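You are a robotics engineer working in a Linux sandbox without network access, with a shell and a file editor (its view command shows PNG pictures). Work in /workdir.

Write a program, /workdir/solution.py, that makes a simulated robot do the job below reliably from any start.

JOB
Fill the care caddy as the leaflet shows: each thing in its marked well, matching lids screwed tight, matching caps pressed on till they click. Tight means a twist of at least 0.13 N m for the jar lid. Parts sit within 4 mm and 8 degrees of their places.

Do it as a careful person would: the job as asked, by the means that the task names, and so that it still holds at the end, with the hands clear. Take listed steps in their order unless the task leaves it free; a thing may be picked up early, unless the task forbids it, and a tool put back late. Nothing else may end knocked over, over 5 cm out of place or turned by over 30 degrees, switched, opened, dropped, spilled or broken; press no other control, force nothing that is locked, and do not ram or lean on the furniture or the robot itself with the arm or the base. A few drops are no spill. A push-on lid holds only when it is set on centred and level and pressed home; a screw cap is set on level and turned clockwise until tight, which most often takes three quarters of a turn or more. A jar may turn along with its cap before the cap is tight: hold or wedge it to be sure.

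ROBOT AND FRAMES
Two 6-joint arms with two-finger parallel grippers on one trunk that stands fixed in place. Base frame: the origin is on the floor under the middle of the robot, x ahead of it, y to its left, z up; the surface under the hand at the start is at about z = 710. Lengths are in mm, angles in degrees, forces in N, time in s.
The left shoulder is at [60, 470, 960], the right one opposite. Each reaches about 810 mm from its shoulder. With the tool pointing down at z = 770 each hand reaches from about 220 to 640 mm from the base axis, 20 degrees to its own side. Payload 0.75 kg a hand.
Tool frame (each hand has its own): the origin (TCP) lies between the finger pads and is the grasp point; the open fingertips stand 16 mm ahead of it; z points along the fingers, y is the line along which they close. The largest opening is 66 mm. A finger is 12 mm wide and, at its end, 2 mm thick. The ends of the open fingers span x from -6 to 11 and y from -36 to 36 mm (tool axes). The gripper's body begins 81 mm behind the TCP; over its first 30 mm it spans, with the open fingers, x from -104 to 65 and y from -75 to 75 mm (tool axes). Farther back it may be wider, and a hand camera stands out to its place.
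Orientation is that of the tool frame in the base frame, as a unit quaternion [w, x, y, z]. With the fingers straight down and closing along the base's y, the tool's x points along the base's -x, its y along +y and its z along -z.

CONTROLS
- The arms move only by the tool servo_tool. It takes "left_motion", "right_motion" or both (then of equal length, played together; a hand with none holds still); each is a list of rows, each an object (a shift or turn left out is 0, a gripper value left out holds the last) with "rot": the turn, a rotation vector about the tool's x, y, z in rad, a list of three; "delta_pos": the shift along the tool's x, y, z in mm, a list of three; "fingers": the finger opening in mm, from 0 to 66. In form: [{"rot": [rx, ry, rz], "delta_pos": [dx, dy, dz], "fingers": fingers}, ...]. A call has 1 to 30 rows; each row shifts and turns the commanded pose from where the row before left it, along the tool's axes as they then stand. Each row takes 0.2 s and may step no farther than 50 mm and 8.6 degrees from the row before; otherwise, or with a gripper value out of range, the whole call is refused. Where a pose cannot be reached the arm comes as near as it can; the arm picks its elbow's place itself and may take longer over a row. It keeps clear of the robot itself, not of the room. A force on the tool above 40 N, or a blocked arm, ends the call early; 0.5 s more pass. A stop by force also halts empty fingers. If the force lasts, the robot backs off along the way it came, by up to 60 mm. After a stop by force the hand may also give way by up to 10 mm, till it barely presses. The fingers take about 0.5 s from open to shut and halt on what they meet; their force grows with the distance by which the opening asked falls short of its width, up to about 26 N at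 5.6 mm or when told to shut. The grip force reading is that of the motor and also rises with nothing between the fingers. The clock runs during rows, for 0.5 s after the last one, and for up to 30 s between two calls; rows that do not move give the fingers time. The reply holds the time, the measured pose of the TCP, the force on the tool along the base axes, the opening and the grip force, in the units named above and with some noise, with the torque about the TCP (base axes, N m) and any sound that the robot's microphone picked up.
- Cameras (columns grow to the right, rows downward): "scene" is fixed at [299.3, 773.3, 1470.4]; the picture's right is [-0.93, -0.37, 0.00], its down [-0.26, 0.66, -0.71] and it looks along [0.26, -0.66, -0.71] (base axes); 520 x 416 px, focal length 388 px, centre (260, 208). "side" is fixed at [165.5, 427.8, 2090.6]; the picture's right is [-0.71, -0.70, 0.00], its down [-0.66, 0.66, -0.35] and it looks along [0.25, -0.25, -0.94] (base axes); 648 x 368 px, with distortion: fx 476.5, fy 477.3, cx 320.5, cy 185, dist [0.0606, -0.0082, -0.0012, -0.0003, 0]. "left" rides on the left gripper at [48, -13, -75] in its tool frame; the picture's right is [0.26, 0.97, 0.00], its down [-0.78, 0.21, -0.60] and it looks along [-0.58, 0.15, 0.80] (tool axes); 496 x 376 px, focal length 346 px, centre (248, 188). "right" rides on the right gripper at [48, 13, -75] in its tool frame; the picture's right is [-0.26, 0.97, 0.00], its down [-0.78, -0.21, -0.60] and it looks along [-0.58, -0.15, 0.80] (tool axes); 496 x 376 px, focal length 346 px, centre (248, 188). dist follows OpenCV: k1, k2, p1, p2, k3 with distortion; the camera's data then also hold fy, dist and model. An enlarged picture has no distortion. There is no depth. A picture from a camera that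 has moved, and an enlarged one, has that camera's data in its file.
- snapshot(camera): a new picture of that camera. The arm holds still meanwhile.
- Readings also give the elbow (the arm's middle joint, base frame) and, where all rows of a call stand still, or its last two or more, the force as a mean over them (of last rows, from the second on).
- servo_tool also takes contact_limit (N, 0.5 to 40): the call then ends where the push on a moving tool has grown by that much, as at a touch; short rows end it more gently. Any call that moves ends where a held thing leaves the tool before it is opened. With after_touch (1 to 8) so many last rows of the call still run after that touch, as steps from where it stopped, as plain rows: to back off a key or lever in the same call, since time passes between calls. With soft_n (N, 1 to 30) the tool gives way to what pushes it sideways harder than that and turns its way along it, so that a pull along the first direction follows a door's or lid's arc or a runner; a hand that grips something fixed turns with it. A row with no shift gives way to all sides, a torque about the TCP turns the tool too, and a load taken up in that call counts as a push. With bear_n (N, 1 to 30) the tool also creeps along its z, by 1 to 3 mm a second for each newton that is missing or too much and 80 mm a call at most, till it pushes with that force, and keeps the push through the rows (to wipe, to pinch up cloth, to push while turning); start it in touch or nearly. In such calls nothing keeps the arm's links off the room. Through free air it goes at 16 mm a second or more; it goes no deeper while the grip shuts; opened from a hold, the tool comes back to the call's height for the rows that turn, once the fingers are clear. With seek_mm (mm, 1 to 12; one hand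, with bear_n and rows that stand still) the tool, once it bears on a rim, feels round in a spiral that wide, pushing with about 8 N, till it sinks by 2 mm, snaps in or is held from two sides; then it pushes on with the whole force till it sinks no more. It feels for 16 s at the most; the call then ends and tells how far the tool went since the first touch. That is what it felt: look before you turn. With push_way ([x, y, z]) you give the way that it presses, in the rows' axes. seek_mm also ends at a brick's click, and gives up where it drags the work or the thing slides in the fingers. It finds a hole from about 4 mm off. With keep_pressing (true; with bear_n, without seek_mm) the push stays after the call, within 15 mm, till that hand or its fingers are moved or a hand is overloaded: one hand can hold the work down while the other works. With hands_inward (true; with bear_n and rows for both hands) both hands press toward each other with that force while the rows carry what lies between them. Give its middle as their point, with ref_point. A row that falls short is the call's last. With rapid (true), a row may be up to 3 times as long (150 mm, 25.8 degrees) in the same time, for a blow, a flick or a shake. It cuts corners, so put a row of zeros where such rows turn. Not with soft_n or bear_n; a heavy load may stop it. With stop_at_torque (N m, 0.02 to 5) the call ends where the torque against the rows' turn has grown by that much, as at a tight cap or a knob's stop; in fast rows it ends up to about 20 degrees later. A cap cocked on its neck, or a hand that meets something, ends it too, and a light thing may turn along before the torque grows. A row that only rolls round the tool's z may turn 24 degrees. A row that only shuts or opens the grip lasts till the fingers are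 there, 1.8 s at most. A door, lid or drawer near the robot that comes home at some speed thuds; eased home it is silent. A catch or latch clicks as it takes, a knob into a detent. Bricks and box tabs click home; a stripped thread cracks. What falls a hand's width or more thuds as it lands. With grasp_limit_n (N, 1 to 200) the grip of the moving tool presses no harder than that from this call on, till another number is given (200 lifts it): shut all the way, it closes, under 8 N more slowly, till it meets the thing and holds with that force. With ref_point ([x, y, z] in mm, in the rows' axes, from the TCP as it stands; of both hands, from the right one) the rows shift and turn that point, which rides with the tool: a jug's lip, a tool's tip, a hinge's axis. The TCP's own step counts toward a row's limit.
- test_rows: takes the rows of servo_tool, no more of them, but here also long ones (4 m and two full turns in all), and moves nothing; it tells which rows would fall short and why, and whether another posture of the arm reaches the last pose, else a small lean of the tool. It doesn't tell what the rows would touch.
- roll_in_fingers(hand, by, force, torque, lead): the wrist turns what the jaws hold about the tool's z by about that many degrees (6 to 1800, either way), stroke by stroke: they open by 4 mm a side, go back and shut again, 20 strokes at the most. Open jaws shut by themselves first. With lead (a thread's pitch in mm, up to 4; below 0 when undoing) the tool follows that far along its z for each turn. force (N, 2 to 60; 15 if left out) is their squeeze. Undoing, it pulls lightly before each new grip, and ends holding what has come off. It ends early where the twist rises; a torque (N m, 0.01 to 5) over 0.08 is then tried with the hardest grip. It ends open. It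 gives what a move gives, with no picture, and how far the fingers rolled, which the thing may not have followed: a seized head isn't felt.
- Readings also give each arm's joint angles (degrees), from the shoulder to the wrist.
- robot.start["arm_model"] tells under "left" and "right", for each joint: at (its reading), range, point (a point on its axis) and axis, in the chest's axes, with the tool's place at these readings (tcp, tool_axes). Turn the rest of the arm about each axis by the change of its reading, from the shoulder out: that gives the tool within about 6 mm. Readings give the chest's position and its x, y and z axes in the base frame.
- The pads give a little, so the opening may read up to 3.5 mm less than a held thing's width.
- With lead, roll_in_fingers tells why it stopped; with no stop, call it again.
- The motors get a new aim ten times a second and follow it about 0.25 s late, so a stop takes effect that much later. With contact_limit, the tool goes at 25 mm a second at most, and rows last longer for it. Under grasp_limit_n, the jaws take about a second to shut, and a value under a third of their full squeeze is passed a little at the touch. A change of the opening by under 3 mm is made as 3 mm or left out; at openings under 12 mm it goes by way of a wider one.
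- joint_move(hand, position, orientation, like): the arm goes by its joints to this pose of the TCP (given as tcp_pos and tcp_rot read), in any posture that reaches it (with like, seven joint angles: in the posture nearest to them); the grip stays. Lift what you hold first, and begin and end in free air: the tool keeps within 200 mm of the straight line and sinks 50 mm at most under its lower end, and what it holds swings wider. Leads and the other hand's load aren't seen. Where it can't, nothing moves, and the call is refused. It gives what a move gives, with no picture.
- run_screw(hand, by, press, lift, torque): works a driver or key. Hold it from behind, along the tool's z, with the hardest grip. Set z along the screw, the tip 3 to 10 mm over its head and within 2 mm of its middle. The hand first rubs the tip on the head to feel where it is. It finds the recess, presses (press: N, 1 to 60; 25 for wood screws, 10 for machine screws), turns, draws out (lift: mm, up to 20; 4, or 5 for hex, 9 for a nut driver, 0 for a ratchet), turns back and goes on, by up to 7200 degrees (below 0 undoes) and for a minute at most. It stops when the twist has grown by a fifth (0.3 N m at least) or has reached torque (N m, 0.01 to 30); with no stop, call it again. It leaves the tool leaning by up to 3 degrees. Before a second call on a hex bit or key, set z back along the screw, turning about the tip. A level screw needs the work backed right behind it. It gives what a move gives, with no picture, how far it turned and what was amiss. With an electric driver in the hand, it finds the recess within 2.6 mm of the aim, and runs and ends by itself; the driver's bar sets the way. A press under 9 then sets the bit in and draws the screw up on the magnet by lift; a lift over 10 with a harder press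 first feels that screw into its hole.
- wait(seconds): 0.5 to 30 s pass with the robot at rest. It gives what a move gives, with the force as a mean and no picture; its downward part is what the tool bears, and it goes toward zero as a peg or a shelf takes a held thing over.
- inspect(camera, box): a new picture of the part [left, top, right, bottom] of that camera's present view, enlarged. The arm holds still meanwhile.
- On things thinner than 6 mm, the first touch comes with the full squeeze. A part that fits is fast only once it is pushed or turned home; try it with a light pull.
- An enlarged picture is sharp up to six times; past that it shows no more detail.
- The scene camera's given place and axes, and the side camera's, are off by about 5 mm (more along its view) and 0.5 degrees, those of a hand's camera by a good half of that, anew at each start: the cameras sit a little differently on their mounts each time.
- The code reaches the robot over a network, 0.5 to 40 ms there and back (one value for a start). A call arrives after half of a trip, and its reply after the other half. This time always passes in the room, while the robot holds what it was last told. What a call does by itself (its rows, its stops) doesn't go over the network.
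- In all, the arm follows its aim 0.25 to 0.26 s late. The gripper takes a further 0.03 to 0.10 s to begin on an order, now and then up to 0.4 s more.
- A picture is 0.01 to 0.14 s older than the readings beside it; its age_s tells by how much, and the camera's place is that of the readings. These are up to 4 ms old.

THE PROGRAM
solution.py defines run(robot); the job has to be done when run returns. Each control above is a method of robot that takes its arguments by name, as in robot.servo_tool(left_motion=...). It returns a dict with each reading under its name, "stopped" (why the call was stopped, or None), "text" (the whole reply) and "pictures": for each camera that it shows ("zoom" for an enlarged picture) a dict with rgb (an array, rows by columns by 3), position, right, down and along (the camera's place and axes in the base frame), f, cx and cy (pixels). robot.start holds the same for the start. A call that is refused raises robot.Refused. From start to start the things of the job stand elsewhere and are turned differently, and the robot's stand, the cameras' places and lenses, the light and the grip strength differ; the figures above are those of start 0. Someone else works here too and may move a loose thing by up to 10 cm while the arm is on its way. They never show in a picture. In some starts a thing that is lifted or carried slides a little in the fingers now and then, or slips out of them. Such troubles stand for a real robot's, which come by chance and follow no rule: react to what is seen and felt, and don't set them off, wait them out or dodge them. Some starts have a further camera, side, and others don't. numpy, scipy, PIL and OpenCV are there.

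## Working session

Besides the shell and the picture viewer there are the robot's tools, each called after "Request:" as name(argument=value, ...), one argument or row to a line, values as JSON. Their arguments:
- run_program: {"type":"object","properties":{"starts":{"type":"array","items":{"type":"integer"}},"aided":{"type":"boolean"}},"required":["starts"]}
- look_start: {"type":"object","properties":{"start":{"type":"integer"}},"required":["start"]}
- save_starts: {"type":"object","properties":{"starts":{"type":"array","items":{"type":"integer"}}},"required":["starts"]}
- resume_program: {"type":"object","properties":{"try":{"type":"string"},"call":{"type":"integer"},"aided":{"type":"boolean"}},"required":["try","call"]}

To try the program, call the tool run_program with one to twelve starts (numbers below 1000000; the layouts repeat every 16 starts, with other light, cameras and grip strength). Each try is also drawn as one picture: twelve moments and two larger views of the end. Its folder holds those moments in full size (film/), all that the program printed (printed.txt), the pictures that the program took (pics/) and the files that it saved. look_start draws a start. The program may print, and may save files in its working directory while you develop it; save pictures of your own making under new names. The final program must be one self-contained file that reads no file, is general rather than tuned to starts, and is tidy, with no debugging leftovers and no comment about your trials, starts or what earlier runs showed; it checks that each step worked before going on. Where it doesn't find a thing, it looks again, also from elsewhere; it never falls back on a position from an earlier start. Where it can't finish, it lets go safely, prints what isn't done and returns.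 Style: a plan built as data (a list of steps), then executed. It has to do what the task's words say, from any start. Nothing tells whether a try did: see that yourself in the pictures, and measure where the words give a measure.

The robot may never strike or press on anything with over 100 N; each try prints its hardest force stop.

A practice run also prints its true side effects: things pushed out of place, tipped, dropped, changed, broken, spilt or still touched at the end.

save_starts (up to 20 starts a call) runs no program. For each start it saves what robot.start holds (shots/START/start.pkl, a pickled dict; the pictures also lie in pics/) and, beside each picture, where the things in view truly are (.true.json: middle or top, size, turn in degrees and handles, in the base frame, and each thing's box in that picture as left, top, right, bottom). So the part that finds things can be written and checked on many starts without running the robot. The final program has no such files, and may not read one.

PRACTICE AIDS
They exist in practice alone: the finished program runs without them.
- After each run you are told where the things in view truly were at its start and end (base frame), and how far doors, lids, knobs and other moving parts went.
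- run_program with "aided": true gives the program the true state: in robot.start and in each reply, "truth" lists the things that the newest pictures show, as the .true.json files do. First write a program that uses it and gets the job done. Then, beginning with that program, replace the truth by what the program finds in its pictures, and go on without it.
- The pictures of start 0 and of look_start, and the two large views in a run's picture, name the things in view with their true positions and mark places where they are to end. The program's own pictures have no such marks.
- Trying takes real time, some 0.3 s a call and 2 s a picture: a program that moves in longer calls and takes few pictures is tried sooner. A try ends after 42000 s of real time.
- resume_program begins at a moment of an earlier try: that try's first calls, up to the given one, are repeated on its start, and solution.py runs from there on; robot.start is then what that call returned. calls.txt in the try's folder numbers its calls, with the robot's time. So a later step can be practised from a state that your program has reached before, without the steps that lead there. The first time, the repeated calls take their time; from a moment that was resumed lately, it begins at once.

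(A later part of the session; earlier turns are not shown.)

```bash
cd /workdir && cat src/0*.py src/1_geometry.py src/2_shapes.py 2>/dev/null
```

```text
"""Fill the sneaker care caddy as its leaflet shows.

The hands calibrate themselves on the caddy, find the parts by fitting their shapes to the
pictures of the hand cameras, and then work through PLAN.  Lengths are in mm, angles in degrees.
"""
import math
from collections import namedtuple
from functools import cached_property
from itertools import product

import cv2
import numpy as np
from scipy.ndimage import gaussian_filter1d
from scipy.spatial.transform import Rotation


# ---------------------------------------------------------------- geometry

UP = np.array([0.0, 0.0, 1.0])


class Trouble(Exception):
    """Something did not go as meant; the step may be tried again."""


def norm(v, axis=-1):
    return np.sqrt(np.sum(np.square(v), axis=axis))


def unit(v):
    return np.asarray(v) / (norm(v)[..., None] + 1e-12)


def rot(vector):
    """Rotation matrix of a rotation vector in radians."""
    return cv2.Rodrigues(np.asarray(vector, float))[0]


def rot_vector(R):
    return Rotation.from_matrix(R).as_rotvec()


def rot_x(angle):
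    c, s = math.cos(math.radians(angle)), math.sin(math.radians(angle))
    return np.array([[1, 0, 0], [0, c, -s], [0, s, c]])


def rot_y(angle):
    c, s = math.cos(math.radians(angle)), math.sin(math.radians(angle))
    return np.array([[c, 0, s], [0, 1, 0], [-s, 0, c]])


def rot_z(angle):
    c, s = math.cos(math.radians(angle)), math.sin(math.radians(angle))
    return np.array([[c, -s, 0], [s, c, 0], [0, 0, 1]])


def pose(position=(0, 0, 0), R=None):
    T = np.eye(4)
    T[:3, 3] = position
    if R is not None:
        T[:3, :3] = R
    return T


def inverse(T):
    return pose(-T[:3, :3].T @ T[:3, 3], T[:3, :3].T)


def apply(T, points):
    return np.asarray(points) @ T[:3, :3].T + T[:3, 3]


def shifted(T, offset):
    return pose(T[:3, 3] + offset, T[:3, :3])


def nudged(T, step):
    """T moved by a small step (shift, rotation vector) in its own axes."""
    return T @ pose(step[:3], rot(step[3:]))


def step_between(A, B):
    D = inverse(A) @ B
    return np.r_[D[:3, 3], rot_vector(D[:3, :3])]


def blend(A, B, share):
    turn = rot_vector(A[:3, :3].T @ B[:3, :3])
    return pose(A[:3, 3] + share * (B[:3, 3] - A[:3, 3]), A[:3, :3] @ rot(share * turn))


def heading(v):
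    return math.degrees(math.atan2(v[1], v[0]))


def angle_between(a, b):
    return math.degrees(math.acos(np.clip(unit(a) @ unit(b), -1, 1)))


def wrapped(angle, period=360.0):
    return (angle + period / 2) % period - period / 2


def turn_onto(a, b):
    """The least rotation that takes direction a to direction b."""
    return rot(unit(np.cross(a, b)) * math.radians(angle_between(a, b)))


def pointing(yaw, lean=0.0):
    """Tool axes for fingers that point down and lean forward along the heading yaw."""
    return rot_z(yaw) @ rot_y(180 - lean)
# ---------------------------------------------------------------- the kit

TABLE, MAT, CADDY_TOP = 710.0, 716.0, 744.0
MAT_HALF = np.array([135.0, 410.0])
WELL_DEPTH, WELL_PLAY, WELL_BEVEL = 20.0, 0.7, 1.5


class Shape:
    """A solid made of rounded rectangles stacked along z, with its origin under its middle.

    Each ring is (z, half length, half width, corner radius, paint of the band above it).  It looks the
    same when turned by its period (0: by any angle).  Each grip is (the axis along which the fingers
    close, the point between the pads, the width there); the first ones are preferred.
    """

    def __init__(self, rings, period, grips=()):
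        self.period, self.grips = period, grips
        self.round = period == 0
        self.spins = np.array([pose(R=rot_z(angle)) for angle in range(0, 360, period or 10)])
        self.rings = np.array([r[:4] for r in rings], float)
        self.height = self.rings[:, 0].max()
        self.half = np.r_[self.rings[:, 1:3].max(0), self.height / 2]
        self.middle = UP * self.height / 2
        self.profile = self.rings + np.outer(np.arange(len(rings)) * 1e-4, [1, 0, 0, 0])
        self._mesh([(0, 0.01, 0.01, 0.01, rings[0][4]), *rings, (self.height, 0.01, 0.01, 0.01, None)])

    def _mesh(self, rings):
        angles = np.radians(np.linspace(0, 90, 10)[:-1] if self.round else np.linspace(0, 90, 7))
        arcs = np.concatenate([angles + k * np.pi / 2 for k in range(4)])
        corner = np.repeat([[1, 1], [-1, 1], [-1, -1], [1, -1]], len(angles), 0)
        loop = np.c_[np.cos(arcs), np.sin(arcs)]
        V = np.array([np.c_[corner * [a, b] + 0.999 * r * (loop - corner), np.full(len(arcs), z)]
                      for z, a, b, r, _ in rings])
        W = np.roll(V, -1, 1)
        cross = np.cross(W[1:] - V[:-1], V[1:] - W[:-1])
        self.corners = V[1:-1].reshape(-1, 3)
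        self.normals = unit(cross).reshape(-1, 3)
        self.centres = ((V[1:] + V[:-1] + W[1:] + W[:-1]) / 4).reshape(-1, 3)
        self.paints = np.repeat([r[4] for r in rings[:-1]], len(arcs))
        face = np.arange(len(self.normals)).reshape(-1, len(arcs))
        starts = np.r_[V[1:-1].reshape(-1, 3), V[:-1].reshape(-1, 3)]
        ends = np.r_[W[1:-1].reshape(-1, 3), V[1:].reshape(-1, 3)]
        faces = np.r_[np.c_[face[:-1].ravel(), face[1:].ravel()], np.c_[np.roll(face, 1, 1).ravel(), face.ravel()]]
        length = norm(ends - starts)
        count = np.where(length > 0.8, np.ceil(length / 3), 0).astype(int)
        which = np.repeat(np.arange(len(count)), count)
        share = np.concatenate([(np.arange(n) + 0.5) / n for n in count if n])
        self.edge_points = starts[which] + share[:, None] * (ends - starts)[which]
        self.edge_ways = unit(ends - starts)[which]
        self.edge_faces = faces[which]
        self.edge_lengths = (length / np.maximum(count, 1))[which]
        area = norm(cross).ravel() / 2
        dice = np.random.default_rng(0)
        self.skin_faces = np.searchsorted(np.cumsum(area), (np.arange(400) + 0.5) / 400 * area.sum())
        s, t = dice.random((2, 400, 1))
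        low, high = ((A + s * (B - A)) for A, B in (
            (V[:-1].reshape(-1, 3)[self.skin_faces], W[:-1].reshape(-1, 3)[self.skin_faces]),
            (V[1:].reshape(-1, 3)[self.skin_faces], W[1:].reshape(-1, 3)[self.skin_faces])))
        self.skin = low + t * (high - low)
        self.skin_paints = self.paints[self.skin_faces]
        self.patches = {paint: UP * self.skin[self.skin_paints == paint, 2].mean()
                        for paint in ("own", "dull") if paint in self.skin_paints}

    def rests(self):
        """The ways in which it can lie on a flat top, the likely ones first, with each one's symmetry."""
        side = [(rot_x(90), 360)]
        end = [] if self.period in (0, 90) else [(rot_y(90), 360)]
        return [(np.eye(3), self.period), *side, *end, (rot_x(180), self.period)]

    def lying(self, R, place, level):
        """Its pose with axes R when its middle is over the place and it rests on that level."""
        middle = R @ self.middle
        return pose([place[0] - middle[0], place[1] - middle[1], level - (self.corners @ R[2]).min()], R)

    def distance(self, P):
        """Roughly how far points lie outside the solid (below zero: inside)."""
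        z = P[..., 2]
        a, b, r = (np.interp(z, self.profile[:, 0], self.profile[:, k]) for k in (1, 2, 3))
        dx, dy = np.abs(P[..., 0]) - a + r, np.abs(P[..., 1]) - b + r
        side = np.hypot(np.maximum(dx, 0), np.maximum(dy, 0)) + np.minimum(np.maximum(dx, dy), 0) - r
        end = np.abs(z - self.half[2]) - self.half[2]
        return np.hypot(np.maximum(side, 0), np.maximum(end, 0)) + np.minimum(np.maximum(side, end), 0)

    def hides(self, P, eye, margin=-0.3):
        """Which of the points lie behind the solid as seen from the eye (all in its own frame)."""
        way = unit(eye - P)
        reach = norm(self.half)
        nearest = np.sum((self.middle - P) * way, -1)
        along = np.maximum(nearest - reach, 1.0)[:, None] + 2 * reach * np.linspace(0, 1, 20) ** 1.3
        return (self.distance(P[:, None] + along[..., None] * way[:, None]) < margin).any(1)

    def facing(self, eye):
        return np.sum((eye - self.centres) * self.normals, 1) > 0

    def outline(self, eye):
        """Indices of the edge points that the eye sees as a rim or as a border between paints."""
        front = self.facing(eye)[self.edge_faces]
        paint = self.paints[self.edge_faces]
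        rim = front[:, 0] != front[:, 1]
        seen = np.flatnonzero(rim | (front.all(1) & (paint[:, 0] != paint[:, 1])))
        return seen[~self.hides(self.edge_points[seen], eye)]


def turned(rings, *grips):
    """A round shape from rings (z, radius, paint) and grips (height, width)."""
    return Shape([(z, r, r, r, paint) for z, r, paint in rings], 0, [("y", (0, 0, z), width) for z, width in grips])


def slab(half_length, half_width, height, corner=1):
    return Shape([(z, half_length, half_width, corner, "own") for z in (0, height)], 360)


JAR = Shape([(0, 19, 19, 3, "own"), (1, 20, 20, 4, "own"), (33, 20, 20, 4, "own"), (35, 18, 18, 3, "own"),
             (35, 15, 15, 15, "pale"), (44, 15, 15, 15, "pale"), (45, 14, 14, 14, "pale"), (45, 12.3, 12.3, 12.3, "own")],
            90, [("y", (0, 0, 31), 40), ("y", (0, 0, 32.5), 40), ("y", (0, 0, 22), 40)])
BRUSH = Shape([(0, 38, 11, 2, "any"), (20, 38, 11, 2, "any"), (20, 39.5, 12, 5.5, "own"),
               (21.5, 41, 13.5, 7, "own"), (38, 41, 13.5, 7, "own"), (40, 39, 11.5, 5, "own")],
              180, [("y", (0, 0, 33), 27), ("y", (22, 0, 33), 27), ("y", (-22, 0, 33), 27),
                    *[(axis, (x, 0, 20), 40) for axis in "zZ" for x in (-22, 22)]])
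ERASER = Shape([(0, 26, 11, 0.5, "own"), (38, 26, 11, 0.5, "own")],
               180, [("y", (0, 0, 32.5), 22), ("x", (0, 0, 32.5), 52), ("y", (12, 0, 32.5), 22), ("y", (-12, 0, 32.5), 22),
                     ("x", (0, 0, 19), 52), ("y", (0, 0, 19), 22), ("z", (0, 0, 19), 38), ("Z", (0, 0, 19), 38)])
LID = turned([(0, 19, "own"), (11.5, 19, "own"), (13, 17.5, "own")], (11, 38), (12.5, 38), (6.5, 38))
DAUBER = turned([(0, 10, "any"), (1, 11, "any"), (20, 11, "dull"), (50, 11, "own"), (74, 11, "own"), (78, 8.5, "own")],
                (62, 22), (69, 22))
BOTTLE = turned([(0, 16, "pale"), (1, 17, "pale"), (25, 17, "own"), (66, 17, "pale"), (71, 17, "pale"), (74, 14, "pale"),
                 (74, 11.5, "pale"), (81.5, 11.5, "pale"), (83, 10.3, "pale"), (83, 6, "pale"), (94, 6, "pale")],
                (54, 34), (63, 34))
CAP = turned([(0, 15.5, "own"), (24, 15.5, "own"), (26, 13.5, "own")], (16, 31), (20, 31))
CADDY = slab(168, 98, CADDY_TOP - MAT, 10)
SEAT = {LID: 35.5, CAP: 74.0}   # how high a closed lid or cap sits on the part that it closes

# What stands around the mat: x and y ranges from the mat's middle, and the height over the table.
FURNITURE = [(slab((x1 - x0) / 2, (y1 - y0) / 2, height), pose([(x0 + x1) / 2, (y0 + y1) / 2, TABLE - MAT]))
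             for x0, x1, y0, y1, height in [(-135, 135, -410, 410, 6),      # the mat itself
                                            (148, 400, -410, -138, 152),    # parcel
                                            (178, 400, 110, 380, 125),      # shoe box
                                            (198, 400, 15, 465, 400),       # leaflet
                                            (-190, 70, 560, 800, 25),       # tray
                                            (-170, 50, 590, 780, 70)]]      # cloth

# A part: its shape, its colour, and its well (u, v on the caddy's top) or the part that it closes.
Part = namedtuple("Part", "shape colour well host", defaults=(None, None))
PARTS = {
    "purple jar": Part(JAR, "purple", (-122, -52)),
    "teal jar": Part(JAR, "teal", (-48, -52)),
    "yellow jar": Part(JAR, "yellow", (26, -52)),
    "purple lid": Part(LID, "purple", host="purple jar"),
    "teal lid": Part(LID, "teal", host="teal jar"),
    "yellow lid": Part(LID, "yellow", host="yellow jar"),
    "soft brush": Part(BRUSH, "tan", (-108, 9)),
    "medium brush": Part(BRUSH, "brown", (0, 9)),
    "stiff brush": Part(BRUSH, "black", (108, 9)),
    "suede eraser": Part(ERASER, "grey", (112, -52)),
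    "white dauber": Part(DAUBER, "white", (38, 70)),
    "black dauber": Part(DAUBER, "black", (74, 70)),
    "red dauber": Part(DAUBER, "red", (110, 70)),
    "blue dauber": Part(DAUBER, "blue", (146, 70)),
    "cleaner bottle": Part(BOTTLE, "green", (-128, 70)),
    "protector bottle": Part(BOTTLE, "orange", (-70, 70)),
    "freshener bottle": Part(BOTTLE, "pink", (-12, 70)),
    "green cap": Part(CAP, "green", host="cleaner bottle"),
    "orange cap": Part(CAP, "orange", host="protector bottle"),
    "pink cap": Part(CAP, "pink", host="freshener bottle"),
}
# How paints look (see log_colour): two chroma values, the brightness and how far that may differ.
NEUTRAL = np.float32([0.11, -0.15])
PAINTS = {
    "purple": (0.38, 0.37, 4.3, 0.7), "teal": (-0.58, -0.12, 4.2, 0.7), "yellow": (0.29, -1.2, 4.6, 0.7),
    "green": (-0.49, -0.52, 4.2, 0.7), "orange": (0.66, -0.88, 4.4, 0.7), "pink": (0.63, 0.12, 4.6, 0.7),
    "red": (1.1, -0.2, 4.4, 0.6), "blue": (-0.28, 0.47, 4.4, 0.6), "brown": (0.46, -0.43, 4.3, 0.6),
    "tan": (0.18, -0.37, 5.0, 0.5), "grey": (0.12, -0.2, 4.8, 0.5), "white": (0.09, -0.14, 5.3, 0.35),
    "black": (0.11, -0.13, 3.85, 0.65), "pale": (0.1, -0.15, 4.95, 0.6), "dull": (0.1, -0.13, 4.5, 0.5),
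    "mat": (-0.06, 0.05, 4.55, 0.45), "wood": (0.305, -0.58, 4.85, 0.4),
}
WOOD = (190, 135, 60)
LABEL_PAINT = {
    "purple": (105, 65, 110), "teal": (45, 105, 90), "yellow": (205, 155, 30), "tan": (200, 170, 115),
    "brown": (115, 60, 30), "black": (40, 35, 30), "grey": (185, 165, 130), "white": (230, 210, 175),
    "red": (180, 40, 30), "blue": (55, 70, 125), "green": (55, 115, 55), "orange": (205, 95, 30),
    "pink": (210, 100, 115),
}
```

```bash
cd /workdir && cat src/3_arm.py
```

```text
# ---------------------------------------------------------------- the arms

UPPER_ARM, FOREARM, HAND = np.array([59.55, 0.0, 300.0]), 300.0, 199.75
JOINT_LOW = np.array([-170.0, -100.0, 18.0, -150.0, 8.0, -170.0])
JOINT_HIGH = np.array([170.0, 67.0, 170.0, 150.0, 122.0, 170.0])
JOINT_PLAY = np.array([0.16, 0.75, 0.28, 0.13, 0.08, 0.32])   # a moving joint trails its command by this
JOINT_FINE = np.array([0.04, 0.25, 0.12, 0.15, 0.15, 0.25])   # errors too small to be worth correcting
OPEN = 66.0


class Arm:
    """One arm: its calibrated kinematics, and moves that allow for the friction in its joints."""

    def __init__(self, robot, side):
        self.robot, self.side = robot, side
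        self.sign = -1 if side == "left" else 1
        self.shoulder = np.array([60.0, -470.0 * self.sign, 960.0])
        self.errors = np.zeros(15)   # base shift, joint offsets, camera shift and turn
        self.cast = np.zeros(2, np.float32)   # the camera's colour cast
        self.lag = np.zeros(6)
        self.read(robot.start)
        picture = robot.start["pictures"][side]
        self.given_mount = inverse(self.reading) @ camera_pose(picture)

    # Kinematics

    def chain(self, q):
        """Ideal tool pose, and a point on and the direction of each joint's axis."""
        s = self.sign
        R1 = rot_z(s * q[0])
        R2 = R1 @ rot_y(q[1])
        R3 = R2 @ rot_y(q[2])
        R4 = R3 @ rot_z(s * q[3])
        R5 = R4 @ rot_y(q[4])
        elbow = self.shoulder + R2 @ UPPER_ARM
        wrist = elbow + FOREARM * R3[:, 2]
        T = pose(wrist + HAND * R5[:, 2], R5 @ rot_z(s * q[5]))
        points = np.array([self.shoulder, self.shoulder, elbow, wrist, wrist, wrist])
        return T, points, np.array([s * UP, R1[:, 1], R1[:, 1], s * R3[:, 2], R4[:, 1], s * R5[:, 2]])

    def jacobian(self, q):
        """Shift (mm) and turn (rad) of the tool in base axes for each degree of each joint."""
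        T, points, axes = self.chain(q)
        return np.r_[np.cross(axes, T[:3, 3] - points).T, axes.T] * math.radians(1)

    def tool_at(self, q):
        return shifted(self.chain(q + self.errors[3:9])[0], self.errors[:3])

    def joints_for(self, T):
        """The joint readings at which the tool truly has each pose, and how far they keep from their limits."""
        R = T[..., :3, :3]
        x, y, z = np.moveaxis(T[..., :3, 3] - HAND * R[..., 2] - self.shoulder - self.errors[:3], -1, 0)
        upper, crank = norm(UPPER_ARM), math.atan2(UPPER_ARM[0], UPPER_ARM[2])
        bend = np.arccos(np.clip((x * x + y * y + z * z - upper ** 2 - FOREARM ** 2) / (2 * upper * FOREARM), -1, 1))
        waist = np.arctan2(y, x)
        lift = np.arctan2(np.hypot(x, y), z) - crank - np.arctan2(FOREARM * np.sin(bend), upper + FOREARM * np.cos(bend))
        cw, sw, cp, sp = np.cos(waist), np.sin(waist), np.cos(lift + bend + crank), np.sin(lift + bend + crank)
        forearm = np.array([[cw * cp, sw * cp, -sp], [-sw, cw, 0 * cw], [cw * sp, sw * sp, cp]])
        W = np.moveaxis(forearm, (0, 1), (-2, -1)) @ R
        q = np.stack([self.sign * waist, lift, bend + crank, self.sign * np.arctan2(W[..., 1, 2], W[..., 0, 2]),
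                      np.arccos(np.clip(W[..., 2, 2], -1, 1)), self.sign * np.arctan2(W[..., 2, 1], -W[..., 2, 0])], -1)
        q = np.degrees(q) - self.errors[3:9]
        return q, np.minimum(q - JOINT_LOW, JOINT_HIGH - q).min(-1)

    def solve(self, T, slack=0.0):
        q, room = self.joints_for(T)
        return q if room > slack else None

    @property
    def tool(self):
        return self.tool_at(self.q)

    @property
    def mount(self):
        return nudged(self.given_mount, self.errors[9:])

    # Readings

    def read(self, reply):
        """Take in a reply; the tool's pose is read more finely than the joints and refines them."""
        key = self.side + "_"
        q = np.delete(reply[key + "joint angles"], 2)
        R = Rotation.from_quat(np.roll(reply[key + "tcp_rot"], -1)).as_matrix()
        self.reading = pose(reply[key + "tcp_pos"], R)
        T = self.chain(q)[0]
        weight = np.array([1, 1, 1, 80, 80, 80.0])
        J = self.jacobian(q) * weight[:, None]
        miss = np.r_[self.reading[:3, 3] - T[:3, 3], rot_vector(R @ T[:3, :3].T)] * weight
        self.q = q + np.linalg.solve(J.T @ J + 3 * np.eye(6), J.T @ miss)
        self.width = reply[key + "width"]
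        self.squeeze = reply[key + "finger_force"]
        self.force = np.array(reply.get(key + "mean force", reply[key + "ft_force"]))
        self.moment = np.array(reply[key + "moment"])
        self.reply = reply

    # Moves

    def play(self, commands, fingers=None, **options):
        """Lead the commanded joints through these values, one row each."""
        for first in range(0, len(commands), 30):
            before, was = self.q + self.lag, self.q
            T, rows = self.chain(before)[0], []
            for command in commands[first:first + 30]:
                N = self.chain(command)[0]
                step = step_between(T, N)
                rows.append({"delta_pos": step[:3].tolist(), "rot": step[3:].tolist()})
                T = N
            if fingers is not None:
                rows[0]["fingers"] = float(np.clip(fingers, 0, OPEN))
            self.read(self.robot.servo_tool(**{self.side + "_motion": rows}, **options))
            self.lag = command - self.q
            if self.reply["stopped"]:
                self.lag = np.zeros(6)
                return False
            self.moved = self.q - was
        return True

    def forget_lag(self):
        """In free air no joint trails its command by more than its play."""
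        self.lag = np.clip(self.lag, -JOINT_PLAY, JOINT_PLAY)

    def follow(self, route, fingers=None, free=True, **options):
        """Go through the joint readings of the route; each command leads its joint by the play."""
        commands, lag, anchor = [], self.lag, self.q
        for q in route:
            going = np.abs(q - anchor) > JOINT_FINE
            lag = np.where(going, np.sign(q - anchor) * JOINT_PLAY, lag)
            anchor = np.where(going, q, anchor)
            commands.append(q + lag)
        arrived = self.play(commands, fingers, **options)
        if arrived and free:
            self.lag = np.where(np.abs(self.moved) > 4 * JOINT_FINE, lag, self.lag)
            self.forget_lag()
        return arrived

    def paced(self, route, pace):
        """Rows along a route of joint readings: at most pace mm each, easing in and out."""
        route = np.array([self.q, *route])
        tools = [self.chain(q)[0] for q in route]
        steps = np.array([step_between(A, B) for A, B in zip(tools, tools[1:])])
        cost = np.maximum.reduce([norm(steps[:, :3]) / pace, np.degrees(norm(steps[:, 3:])) / 5.5,
                                  np.abs(np.diff(route, axis=0)).max(1) / 7]) + 1e-6
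        total = cost.sum()
        count = math.ceil(total) + (2 if total > 2 else 0)
        speed = np.minimum(1, np.minimum(np.arange(1, count + 1), np.arange(count, 0, -1)) / 3)
        marks = np.cumsum(speed) / speed.sum() * total
        return [np.array([np.interp(m, np.r_[0, np.cumsum(cost)], route[:, j]) for j in range(6)]) for m in marks]

    def line(self, A, B):
        """Joint readings along the straight way from pose A to pose B, or None."""
        step = step_between(A, B)
        count = 1 + int(norm(step[:3]) / 12 + math.degrees(norm(step[3:])) / 6)
        route = [self.solve(blend(A, B, k / count)) for k in range(1, count + 1)]
        return None if any(q is None for q in route) else route

    def go(self, route, pace=28.0, **options):
        if not self.follow(self.paced(route, pace), **options):
            raise Trouble(f"the {self.side} arm was stopped: {self.reply['stopped']}")

    def slide(self, T, pace=12.0, **options):
        route = self.line(self.tool, T)
        if route is None:
            raise Trouble(f"the {self.side} arm cannot reach there")
        self.go(route, pace, **options)

    def settle(self, T, point=(0, 0, 0), tolerance=0.7, tries=8):
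        """Correct until a point of the tool stands over its place; height and tilt matter less."""
        goal = self.solve(T, -3)
        if goal is None:
            raise Trouble(f"the {self.side} arm cannot reach there")
        for _ in range(tries):
            miss = apply(T, point) - apply(self.tool, point)
            askew = math.degrees(norm(rot_vector(T[:3, :3].T @ self.tool[:3, :3])))
            if norm(miss[:2]) < tolerance and abs(miss[2]) < 2.5 and askew < 0.8:
                return True
            self.follow([self.toward(T, point)])
        return False

    def toward(self, T, point):
        """Joint readings that put the point right, sparing the joints that stick most."""
        now = self.tool
        J = self.jacobian(self.q + self.errors[3:9])
        J[:3] += np.cross(J[3:].T, now[:3, :3] @ point).T
        miss = np.r_[apply(T, point) - apply(now, point), rot_vector(T[:3, :3] @ now[:3, :3].T)]
        weight = np.array([3, 3, 0.7, 150, 150, 150])
        J, miss = J * weight[:, None], miss * weight
        return self.q + np.linalg.solve(J.T @ J + np.diag([0.1, 3, 0.3, 0.1, 0.1, 0.1]), J.T @ miss)

    def set_fingers(self, width, **options):
        self.play([self.q + self.lag] * 2, width, **options)

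    def rest(self, seconds=0.5):
        before = self.q + self.lag
        self.read(self.robot.wait(seconds=seconds))
        self.lag = before - self.q


def camera_pose(picture):
    U, _, Vt = np.linalg.svd(np.c_[picture["right"], picture["down"], picture["along"]])
    return pose(picture["position"], U @ Vt)


def finger_corners(width, side, margin=0.0):
    """Corners of one finger and of its carriage, in the tool frame."""
    sections = [(16, -1.5, 9, 2), (0, -8, 13.5, 9), (-20, -16, 18, 19), (-36, -22, 27, 25), (-50, -27, 29, 27),
                (-60, -24, 22, 27), (-73, -24, 22, 27)]
    return np.array([(x, side * (width / 2 + y), z + (margin if z == 16 else 0))
                     for z, low, high, thick in sections
                     for x in (low - margin, high + margin)
                     for y in ((16 - z) * 0.06 - margin, thick + margin)])


def box_points(x, y, z, step=18.0):
    axes = [np.linspace(low, high, 2 + int((high - low) / step)) for low, high in (x, y, z)]
    return np.array(list(product(*axes)))


BODY = np.concatenate([box_points((-27, 24), (-79, 79), (-104, -69)),      # rail
                       box_points((-112, -51), (-29, 29), (-139, -86)),    # spare camera
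                       box_points((39, 71), (-27, 27), (-98, -66)),        # hand camera
                       box_points((-38, 38), (-38, 38), (-200, -135), 40)])


def hand_points(width):
    """Points all over the gripper, in the tool frame."""
    corners = np.concatenate([finger_corners(width, side).reshape(-1, 2, 2, 3) for side in (-1, 1)], 2)
    sections = np.concatenate([corners, (corners[1:] + corners[:-1]) / 2])
    return np.r_[sections.reshape(-1, 3), sections.mean(1).reshape(-1, 3), BODY]
```

```bash
cd /workdir && cat src/4_views.py
```

```text
# ---------------------------------------------------------------- pictures

def log_colour(rgb):
    """Red against green, blue against green, and brightness; exposure shifts only the last."""
    L = np.log(np.asarray(rgb, np.float32) + 10)
    return np.stack([L[..., 0] - L[..., 1], L[..., 2] - L[..., 1], L.mean(-1)], -1)


def sample(image, pixels, nearest=False):
    """Values of an image at an array of pixels; zero outside it."""
    flat = np.asarray(pixels, np.float32).reshape(-1, 2)
    rows = -(-len(flat) // 1024)
    grid = np.resize(flat, (max(rows, 1), 1024, 2)) if len(flat) > 1024 else flat[None]
    if not len(flat):
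        return np.zeros(pixels.shape[:-1] + image.shape[2:], image.dtype)
    values = cv2.remap(image, grid, None, cv2.INTER_NEAREST if nearest else cv2.INTER_LINEAR)
    return values.reshape(-1, *image.shape[2:])[:len(flat)].reshape(pixels.shape[:-1] + image.shape[2:])


class View:
    """A picture from a hand's camera, which stands where the arm's calibration puts it."""

    def __init__(self, picture, arm):
        self.rgb, self.f = picture["rgb"], picture["f"]
        self.centre = np.array([picture["cx"], picture["cy"]]) - 0.5
        self.arm, self.q, self.width = arm, arm.q, arm.width
        self.paints = {}
        self.place()

    def place(self):
        self.tool = self.arm.tool_at(self.q)
        self.T = self.tool @ self.arm.mount
        self.eye = self.T[:3, 3]
        self.clear = np.ones(self.rgb.shape[:2], np.uint8)
        for side in (-1, 1):
            corners = finger_corners(self.width, side, 1.5).reshape(-1, 4, 3)
            for pair in zip(corners, corners[1:]):
                self.blot(self.clear, apply(self.tool, np.concatenate(pair)))

    def blot(self, mask, points, value=0):
        """Paint the convex hull of the points into a mask."""
        P = apply(inverse(self.T), points)
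        if (P[:, 2] > 2).any():
            pixels = P[:, :2] / np.maximum(P[:, 2:], 2) * self.f + self.centre
            cv2.fillConvexPoly(mask, cv2.convexHull(np.int32(np.round(np.clip(pixels, -2e4, 2e4)))), value)

    def project(self, points):
        P = apply(inverse(self.T), points)
        return np.where(P[..., 2:] > 5, P[..., :2] / np.maximum(P[..., 2:], 5) * self.f + self.centre, -1e4)

    def sees(self, points):
        return sample(self.clear, self.project(points), True) > 0

    def across(self, points, ways):
        """Pixels of points on edges that run along ways, and the edges' normals in the picture."""
        pixels = self.project(points)
        along = unit(self.project(points + 0.1 * ways) - pixels)
        return pixels, along[..., ::-1] * [1, -1]

    def slopes(self, T, points, normals):
        """How the points of a body move along their normals in the picture as T is nudged."""
        M = inverse(self.T) @ T
        P = apply(M, points)
        pull = np.c_[normals, -np.sum(normals * P[:, :2], 1) / P[:, 2]] * self.f / P[:, 2:] @ M[:3, :3]
        return np.c_[pull, np.cross(points, pull)]

    def from_above(self, image, T, scale, half):
        """The plane z = 0 of frame T drawn flat, x to the right and y upward, scale pixels to the mm."""
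        K = np.array([[self.f, 0, self.centre[0]], [0, self.f, self.centre[1]], [0, 0, 1]])
        plane = (inverse(self.T) @ T)[:3][:, [0, 1, 3]] @ [[1 / scale, 0, -half[0]], [0, -1 / scale, half[1]], [0, 0, 1]]
        size = int(2 * half[0] * scale), int(2 * half[1] * scale)
        flat = cv2.warpPerspective(image, K @ plane, size, flags=cv2.INTER_LINEAR | cv2.WARP_INVERSE_MAP)
        flat[plane[2, 0] * np.arange(size[0]) + plane[2, 1] * np.arange(size[1])[:, None] + plane[2, 2] < 5] = 0
        return flat

    @cached_property
    def colour(self):
        return self.rgb.astype(np.float32)

    @cached_property
    def grain(self):
        """The direction of edges, as the cosine and sine of twice their normal's angle, and their strength."""
        L = cv2.GaussianBlur(np.log(self.colour + 20), (0, 0), 0.8)
        gx, gy = cv2.Sobel(L, cv2.CV_32F, 1, 0, scale=1 / 8), cv2.Sobel(L, cv2.CV_32F, 0, 1, scale=1 / 8)
        xx, xy, yy = (gx * gx).mean(2), (gx * gy).mean(2), (gy * gy).mean(2)
        G = np.stack([xx - yy, 2 * xy, xx + yy], -1) / (xx + yy + 0.025 ** 2)[..., None]
        return cv2.GaussianBlur(G, (0, 0), 1.0)

    @cached_property
    def standout(self):
        """How much each pixel differs from its wider surroundings, from 0 to 1."""
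        around = cv2.resize(cv2.medianBlur(cv2.pyrDown(self.rgb), 55), self.rgb.shape[1::-1])
        difference = (log_colour(cv2.blur(self.rgb, (3, 3))) - log_colour(around)) * np.float32([2, 2, 1])
        return np.clip(norm(difference) / 0.25 - 0.3, 0, 1)

    def likeness(self, paint):
        """How much each pixel looks like the paint, from 0 to 255; a shine may bleach it."""
        if paint not in self.paints:
            L = log_colour(cv2.blur(self.rgb, (3, 3)))
            *chroma, brightness, spread = PAINTS[paint]
            tint, seen = np.float32(chroma) - NEUTRAL, L[..., :2] - NEUTRAL - self.arm.cast
            share = np.clip(seen @ tint / (tint @ tint + 1e-3), 0.65, 1.25)
            off = norm(seen - share[..., None] * tint) / (0.07 + 0.08 * norm(tint))
            dim = np.maximum(np.abs(L[..., 2] - brightness) - spread, 0) / 0.15
            likeness = np.uint8(255 * np.exp(-0.5 * (off ** 2 + dim ** 2)))
            self.paints[paint] = cv2.morphologyEx(likeness, cv2.MORPH_CLOSE, np.ones((7, 7)))   # fills lettering
        return self.paints[paint]


def edge_offsets(view, pixels, normals, reach, contrast=None):
    """Along each normal, the offset to the best edge within reach, and that edge's strength.

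    With contrast, an edge counts only as far as the colour changes that way across it.
    """
    s = np.arange(-reach - 2, reach + 2.1, 0.5)
    lines = pixels[:, None] + s[:, None] * normals[:, None]
    side = normals[:, None, ::-1] * [1, -1]
    profile = sum(sample(view.colour, lines + k * side) for k in (-1, 0, 1)) / 3
    slope = gaussian_filter1d(profile, 1.5, 1, order=1)
    strength = norm(slope) if contrast is None else np.sum(slope * contrast[:, None], 2)
    peak = np.zeros(strength.shape, bool)
    peak[:, 3:-3] = (strength[:, 3:-3] >= strength[:, 2:-4]) & (strength[:, 3:-3] > strength[:, 4:-2])
    k = np.clip(np.argmax(peak * np.sqrt(np.maximum(strength, 0)) * np.exp(-0.5 * (s / reach) ** 2), 1), 1, len(s) - 2)
    i = np.arange(len(k))
    a, b, c = strength[i, k - 1], strength[i, k], strength[i, k + 1]
    offsets = s[k] + 0.25 * np.clip((a - c) / np.minimum(a - 2 * b + c, -1e-6), -1, 1)
    level = profile[i, k].mean(1) + 25
    return offsets, np.where(peak[i, k], b / level, 0)


# ---------------------------------------------------------------- the caddy as a landmark

def loop_points(u, v, a, b, round_off, step=3.0):
    """Points and outward normals along a rectangle (less its corners), or a circle if round_off is None."""
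    if round_off is None:
        angles = np.arange(0, 2 * np.pi, step / a)
        N = np.c_[np.cos(angles), np.sin(angles), 0 * angles]
        return N * a + [u, v, 0], N
    P, N = [], []
    for sign in (-1, 1):
        for x in np.linspace(round_off - a, a - round_off, 1 + int(2 * a / step)):
            P.append((u + x, v + sign * b, 0))
            N.append((0, sign, 0))
        for y in np.linspace(round_off - b, b - round_off, 1 + int(2 * b / step)):
            P.append((u + sign * a, v + y, 0))
            N.append((sign, 0, 0))
    return np.array(P, float), np.array(N, float)


class CaddyTop:
    """The wells, labels and border on the caddy's top, as edges to track and as a picture to search for."""

    HALF = np.array([178, 108])

    def __init__(self):
        drawing = np.full((8 * self.HALF[1], 8 * self.HALF[0], 3), (65, 70, 75), np.uint8)
        loops = []

        def add(kind, u, v, a, b, round_off, inside, outside=WOOD):
            P, N = loop_points(u, v, a, b, round_off)
            loops.append((P, N, np.tile(unit(np.subtract(outside, inside)), (len(P), 1)), np.full(len(P), kind)))
            middle, half = 4 * (self.HALF + [u, -v]), 4 * np.array([a, b])
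            if round_off is None:
                cv2.circle(drawing, np.int32(middle), int(half[0]), inside, -1)
            else:
                cv2.rectangle(drawing, np.int32(middle - half), np.int32(middle + half), inside, -1)

        add("border", 0, 0, 168, 98, 14, WOOD, (70, 70, 70))
        for part in PARTS.values():
            if part.well:
                (u, v), (a, b) = part.well, part.shape.half[:2] + WELL_PLAY
                add("well", u, v, a, b, None if part.shape.round else 3, (90, 60, 28))
                add("label", u, v - b - 7.2, {BOTTLE: 22, DAUBER: 16}.get(part.shape, 23), 4.5, 1.5,
                    LABEL_PAINT[part.colour])
        self.points, self.normals, self.contrast, self.kind = (np.concatenate(x) for x in zip(*loops))
        small = cv2.resize(drawing, None, fx=0.125, fy=0.125, interpolation=cv2.INTER_AREA)
        self.pattern = self.details(small, np.ones(small.shape[:2], np.float32))

    @staticmethod
    def details(rgb, valid):
        F, valid = log_colour(rgb) * np.float32([1, 1, 0.7]), valid.astype(np.float32)
        around = cv2.GaussianBlur(F * valid[..., None], (0, 0), 5) / (cv2.GaussianBlur(valid, (0, 0), 5)[..., None] + 1e-3)
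        return np.clip(F - around, -0.4, 0.4) * valid[..., None]

    def search(self, view, T, reach, turns):
        """The pose of the top, within reach of T and turned by one of turns, that best fits the picture."""
        best = (-np.inf, T)
        for turn in turns:
            C = T @ pose(R=rot_z(turn))
            half = self.HALF + reach
            flat = view.from_above(view.rgb, C, 0.5, half)
            valid = view.from_above(view.clear * 255, C, 0.5, half) > 250
            _, score, _, at = cv2.minMaxLoc(cv2.matchTemplate(self.details(flat, valid), self.pattern, cv2.TM_CCORR))
            if score > best[0]:
                best = (score, C @ pose([2 * at[0] - reach, reach - 2 * at[1], 0]))
        return best

    def edges(self, view, T):
        """The edge points as the eye sees them, and how far each can be trusted."""
        eye = apply(inverse(T), view.eye)
        toward = np.sum((eye - self.points) * self.normals, 1)
        well, P = self.kind == "well", self.points.copy()
        P[well] += np.where(toward[well, None] > eye[2], WELL_BEVEL * self.normals[well], -WELL_BEVEL * UP)
        return P, np.where(well, 0.3, 1.0) * ((self.kind != "border") | (toward < 0))

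    def fit(self, view, T, reaches, prior, hidden):
        """Refine the pose of the top; returns it, what the picture tells of it, and the share of edges met."""
        start, zoom = T, view.f / 346
        points, trust = self.edges(view, T)
        use = (trust > 0) & view.sees(apply(T, points))
        use[use] = ~hidden(apply(T, points[use]))
        if use.sum() < 25:
            return T, np.zeros((6, 6)), 0.0, 0
        points, trust, out, contrast = points[use], trust[use], self.normals[use], self.contrast[use]
        for reach in reaches:
            pixels, normals = view.across(apply(T, points), np.cross(out, UP) @ T[:3, :3].T)
            normals *= np.sign(np.sum((view.project(apply(T, points + 0.1 * out)) - pixels) * normals, 1))[:, None]
            offsets, strength = edge_offsets(view, pixels, normals, reach * zoom, contrast)
            found = pixels + offsets[:, None] * normals
            for _ in range(3):
                miss = np.sum((found - view.project(apply(T, points))) * normals, 1) / zoom
                weight = trust * (strength > 0.012) / (1 + (5 * miss / reach) ** 2) * 0.5
                J = view.slopes(T, points, normals) / zoom
                H = J.T @ (J * weight[:, None])
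                T = nudged(T, np.linalg.solve(H + prior, J.T @ (weight * miss) - prior @ step_between(start, T)))
        met = (np.abs(miss) < 0.8) & (strength > 0.012)
        return T, H, met.mean(), met.sum()


class Calibration:
    """A Kalman filter over both arms' errors and the caddy's place, fed with views of the caddy."""

    ARM_DOUBT = np.r_[4, 4, 2, 1, 0.6, 0.6, 3, 2, 4, 2.5, 2.5, 2.5, np.radians([0.3] * 3)]
    MODEL_DOUBT = np.r_[0.3, 0.3, 0.4, np.radians([0.07] * 3)]

    def __init__(self, arms):
        self.arms, self.top = arms, CaddyTop()
        self.place = None   # x, y and yaw of the caddy
        self.P = np.diag(np.r_[self.ARM_DOUBT, self.ARM_DOUBT, 0, 0, 0] ** 2)

    @property
    def caddy(self):
        return pose([*self.place[:2], CADDY_TOP], rot_z(self.place[2]))

    def restart(self, T):
        self.place = np.array([T[0, 3], T[1, 3], heading(T[:3, 0])])
        self.P[30:], self.P[:, 30:] = 0, 0
        self.loosen(25, 6)

    def loosen(self, shift, turn):
        self.P[30:, 30:] += np.diag(np.square([shift, shift, turn]))

    def slopes(self, view):
        """How the caddy's pose as this camera sees it changes with the filter's state, and its own scatter."""
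        C, arm = self.caddy, view.arm
        _, points, axes = arm.chain(view.q + arm.errors[3:9])
        here, R, degree = C[:3, 3], view.T[:3, :3], math.radians(1)
        shift = np.r_[np.eye(3), np.zeros((3, 3))]
        joints = np.r_[np.cross(axes, here - points - arm.errors[:3]).T, axes.T] * degree
        mount = np.c_[shift @ R, np.r_[np.cross(R.T, here - view.eye).T, R]]
        J, first = np.zeros((6, 33)), 15 * self.arms.index(arm)
        J[:, first:first + 15] = -np.c_[shift, joints, mount]
        J[0, 30], J[1, 31], J[5, 32] = 1, 1, degree
        own = np.kron(np.eye(2), C[:3, :3].T)
        scatter = own @ mount * self.MODEL_DOUBT
        return own @ J, scatter @ scatter.T

    def update(self, view, hidden):
        """Use a view of the caddy; returns whether the caddy was seen where it is thought to be."""
        J, scatter = self.slopes(view)
        doubt = J @ self.P @ J.T + scatter
        T = self.caddy
        if np.sqrt(np.trace(doubt[:2, :2])) > 3 or math.degrees(math.sqrt(doubt[5, 5])) > 0.8:
            T = self.top.search(view, T, 60, range(-12, 13, 2))[1]
            prior, reaches, least = np.diag([0.002] * 3 + [100] * 3), (12, 8, 6, 4, 3, 2, 2), 150
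        else:
            prior, reaches, least = np.linalg.inv(4 * doubt), (6, 4, 3, 2, 2), 60
        T, H, share, count = self.top.fit(view, T, reaches, prior, hidden)
        self.last = (share, count)
        if share < 0.6 or count < least:
            return False
        noise = np.linalg.inv(H + 1e-3 * prior) + scatter
        start = self.state
        seen = inverse(view.T) @ T
        for _ in range(3):
            J = self.slopes(view)[0]
            miss = step_between(self.caddy, view.T @ seen) + J @ (self.state - start)
            S = J @ self.P @ J.T + noise
            gain = self.P @ J.T @ np.linalg.inv(S)
            self.state = start + gain @ miss
            view.place()
        surprise = miss @ np.linalg.solve(S, miss)
        self.last = (share, count, surprise)
        if surprise > 40:
            self.state = start
            view.place()
            return False
        self.P = self.P - gain @ S @ gain.T
        return True

    def balance(self, view):
        """Take the camera's colour cast from the wood of the caddy."""
        points = apply(self.caddy, [(u, v, 0) for u in range(-160, 161, 4) for v in (-90, -22, 32, 94)])
        wood = log_colour(sample(view.rgb, view.project(points[view.sees(points)])))
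        view.arm.cast = np.median(wood, 0)[:2] - np.float32(PAINTS["wood"][:2])

    @property
    def state(self):
        return np.r_[self.arms[0].errors, self.arms[1].errors, self.place]

    @state.setter
    def state(self, x):
        self.arms[0].errors, self.arms[1].errors, self.place = x[:15], x[15:30], x[30:]
```

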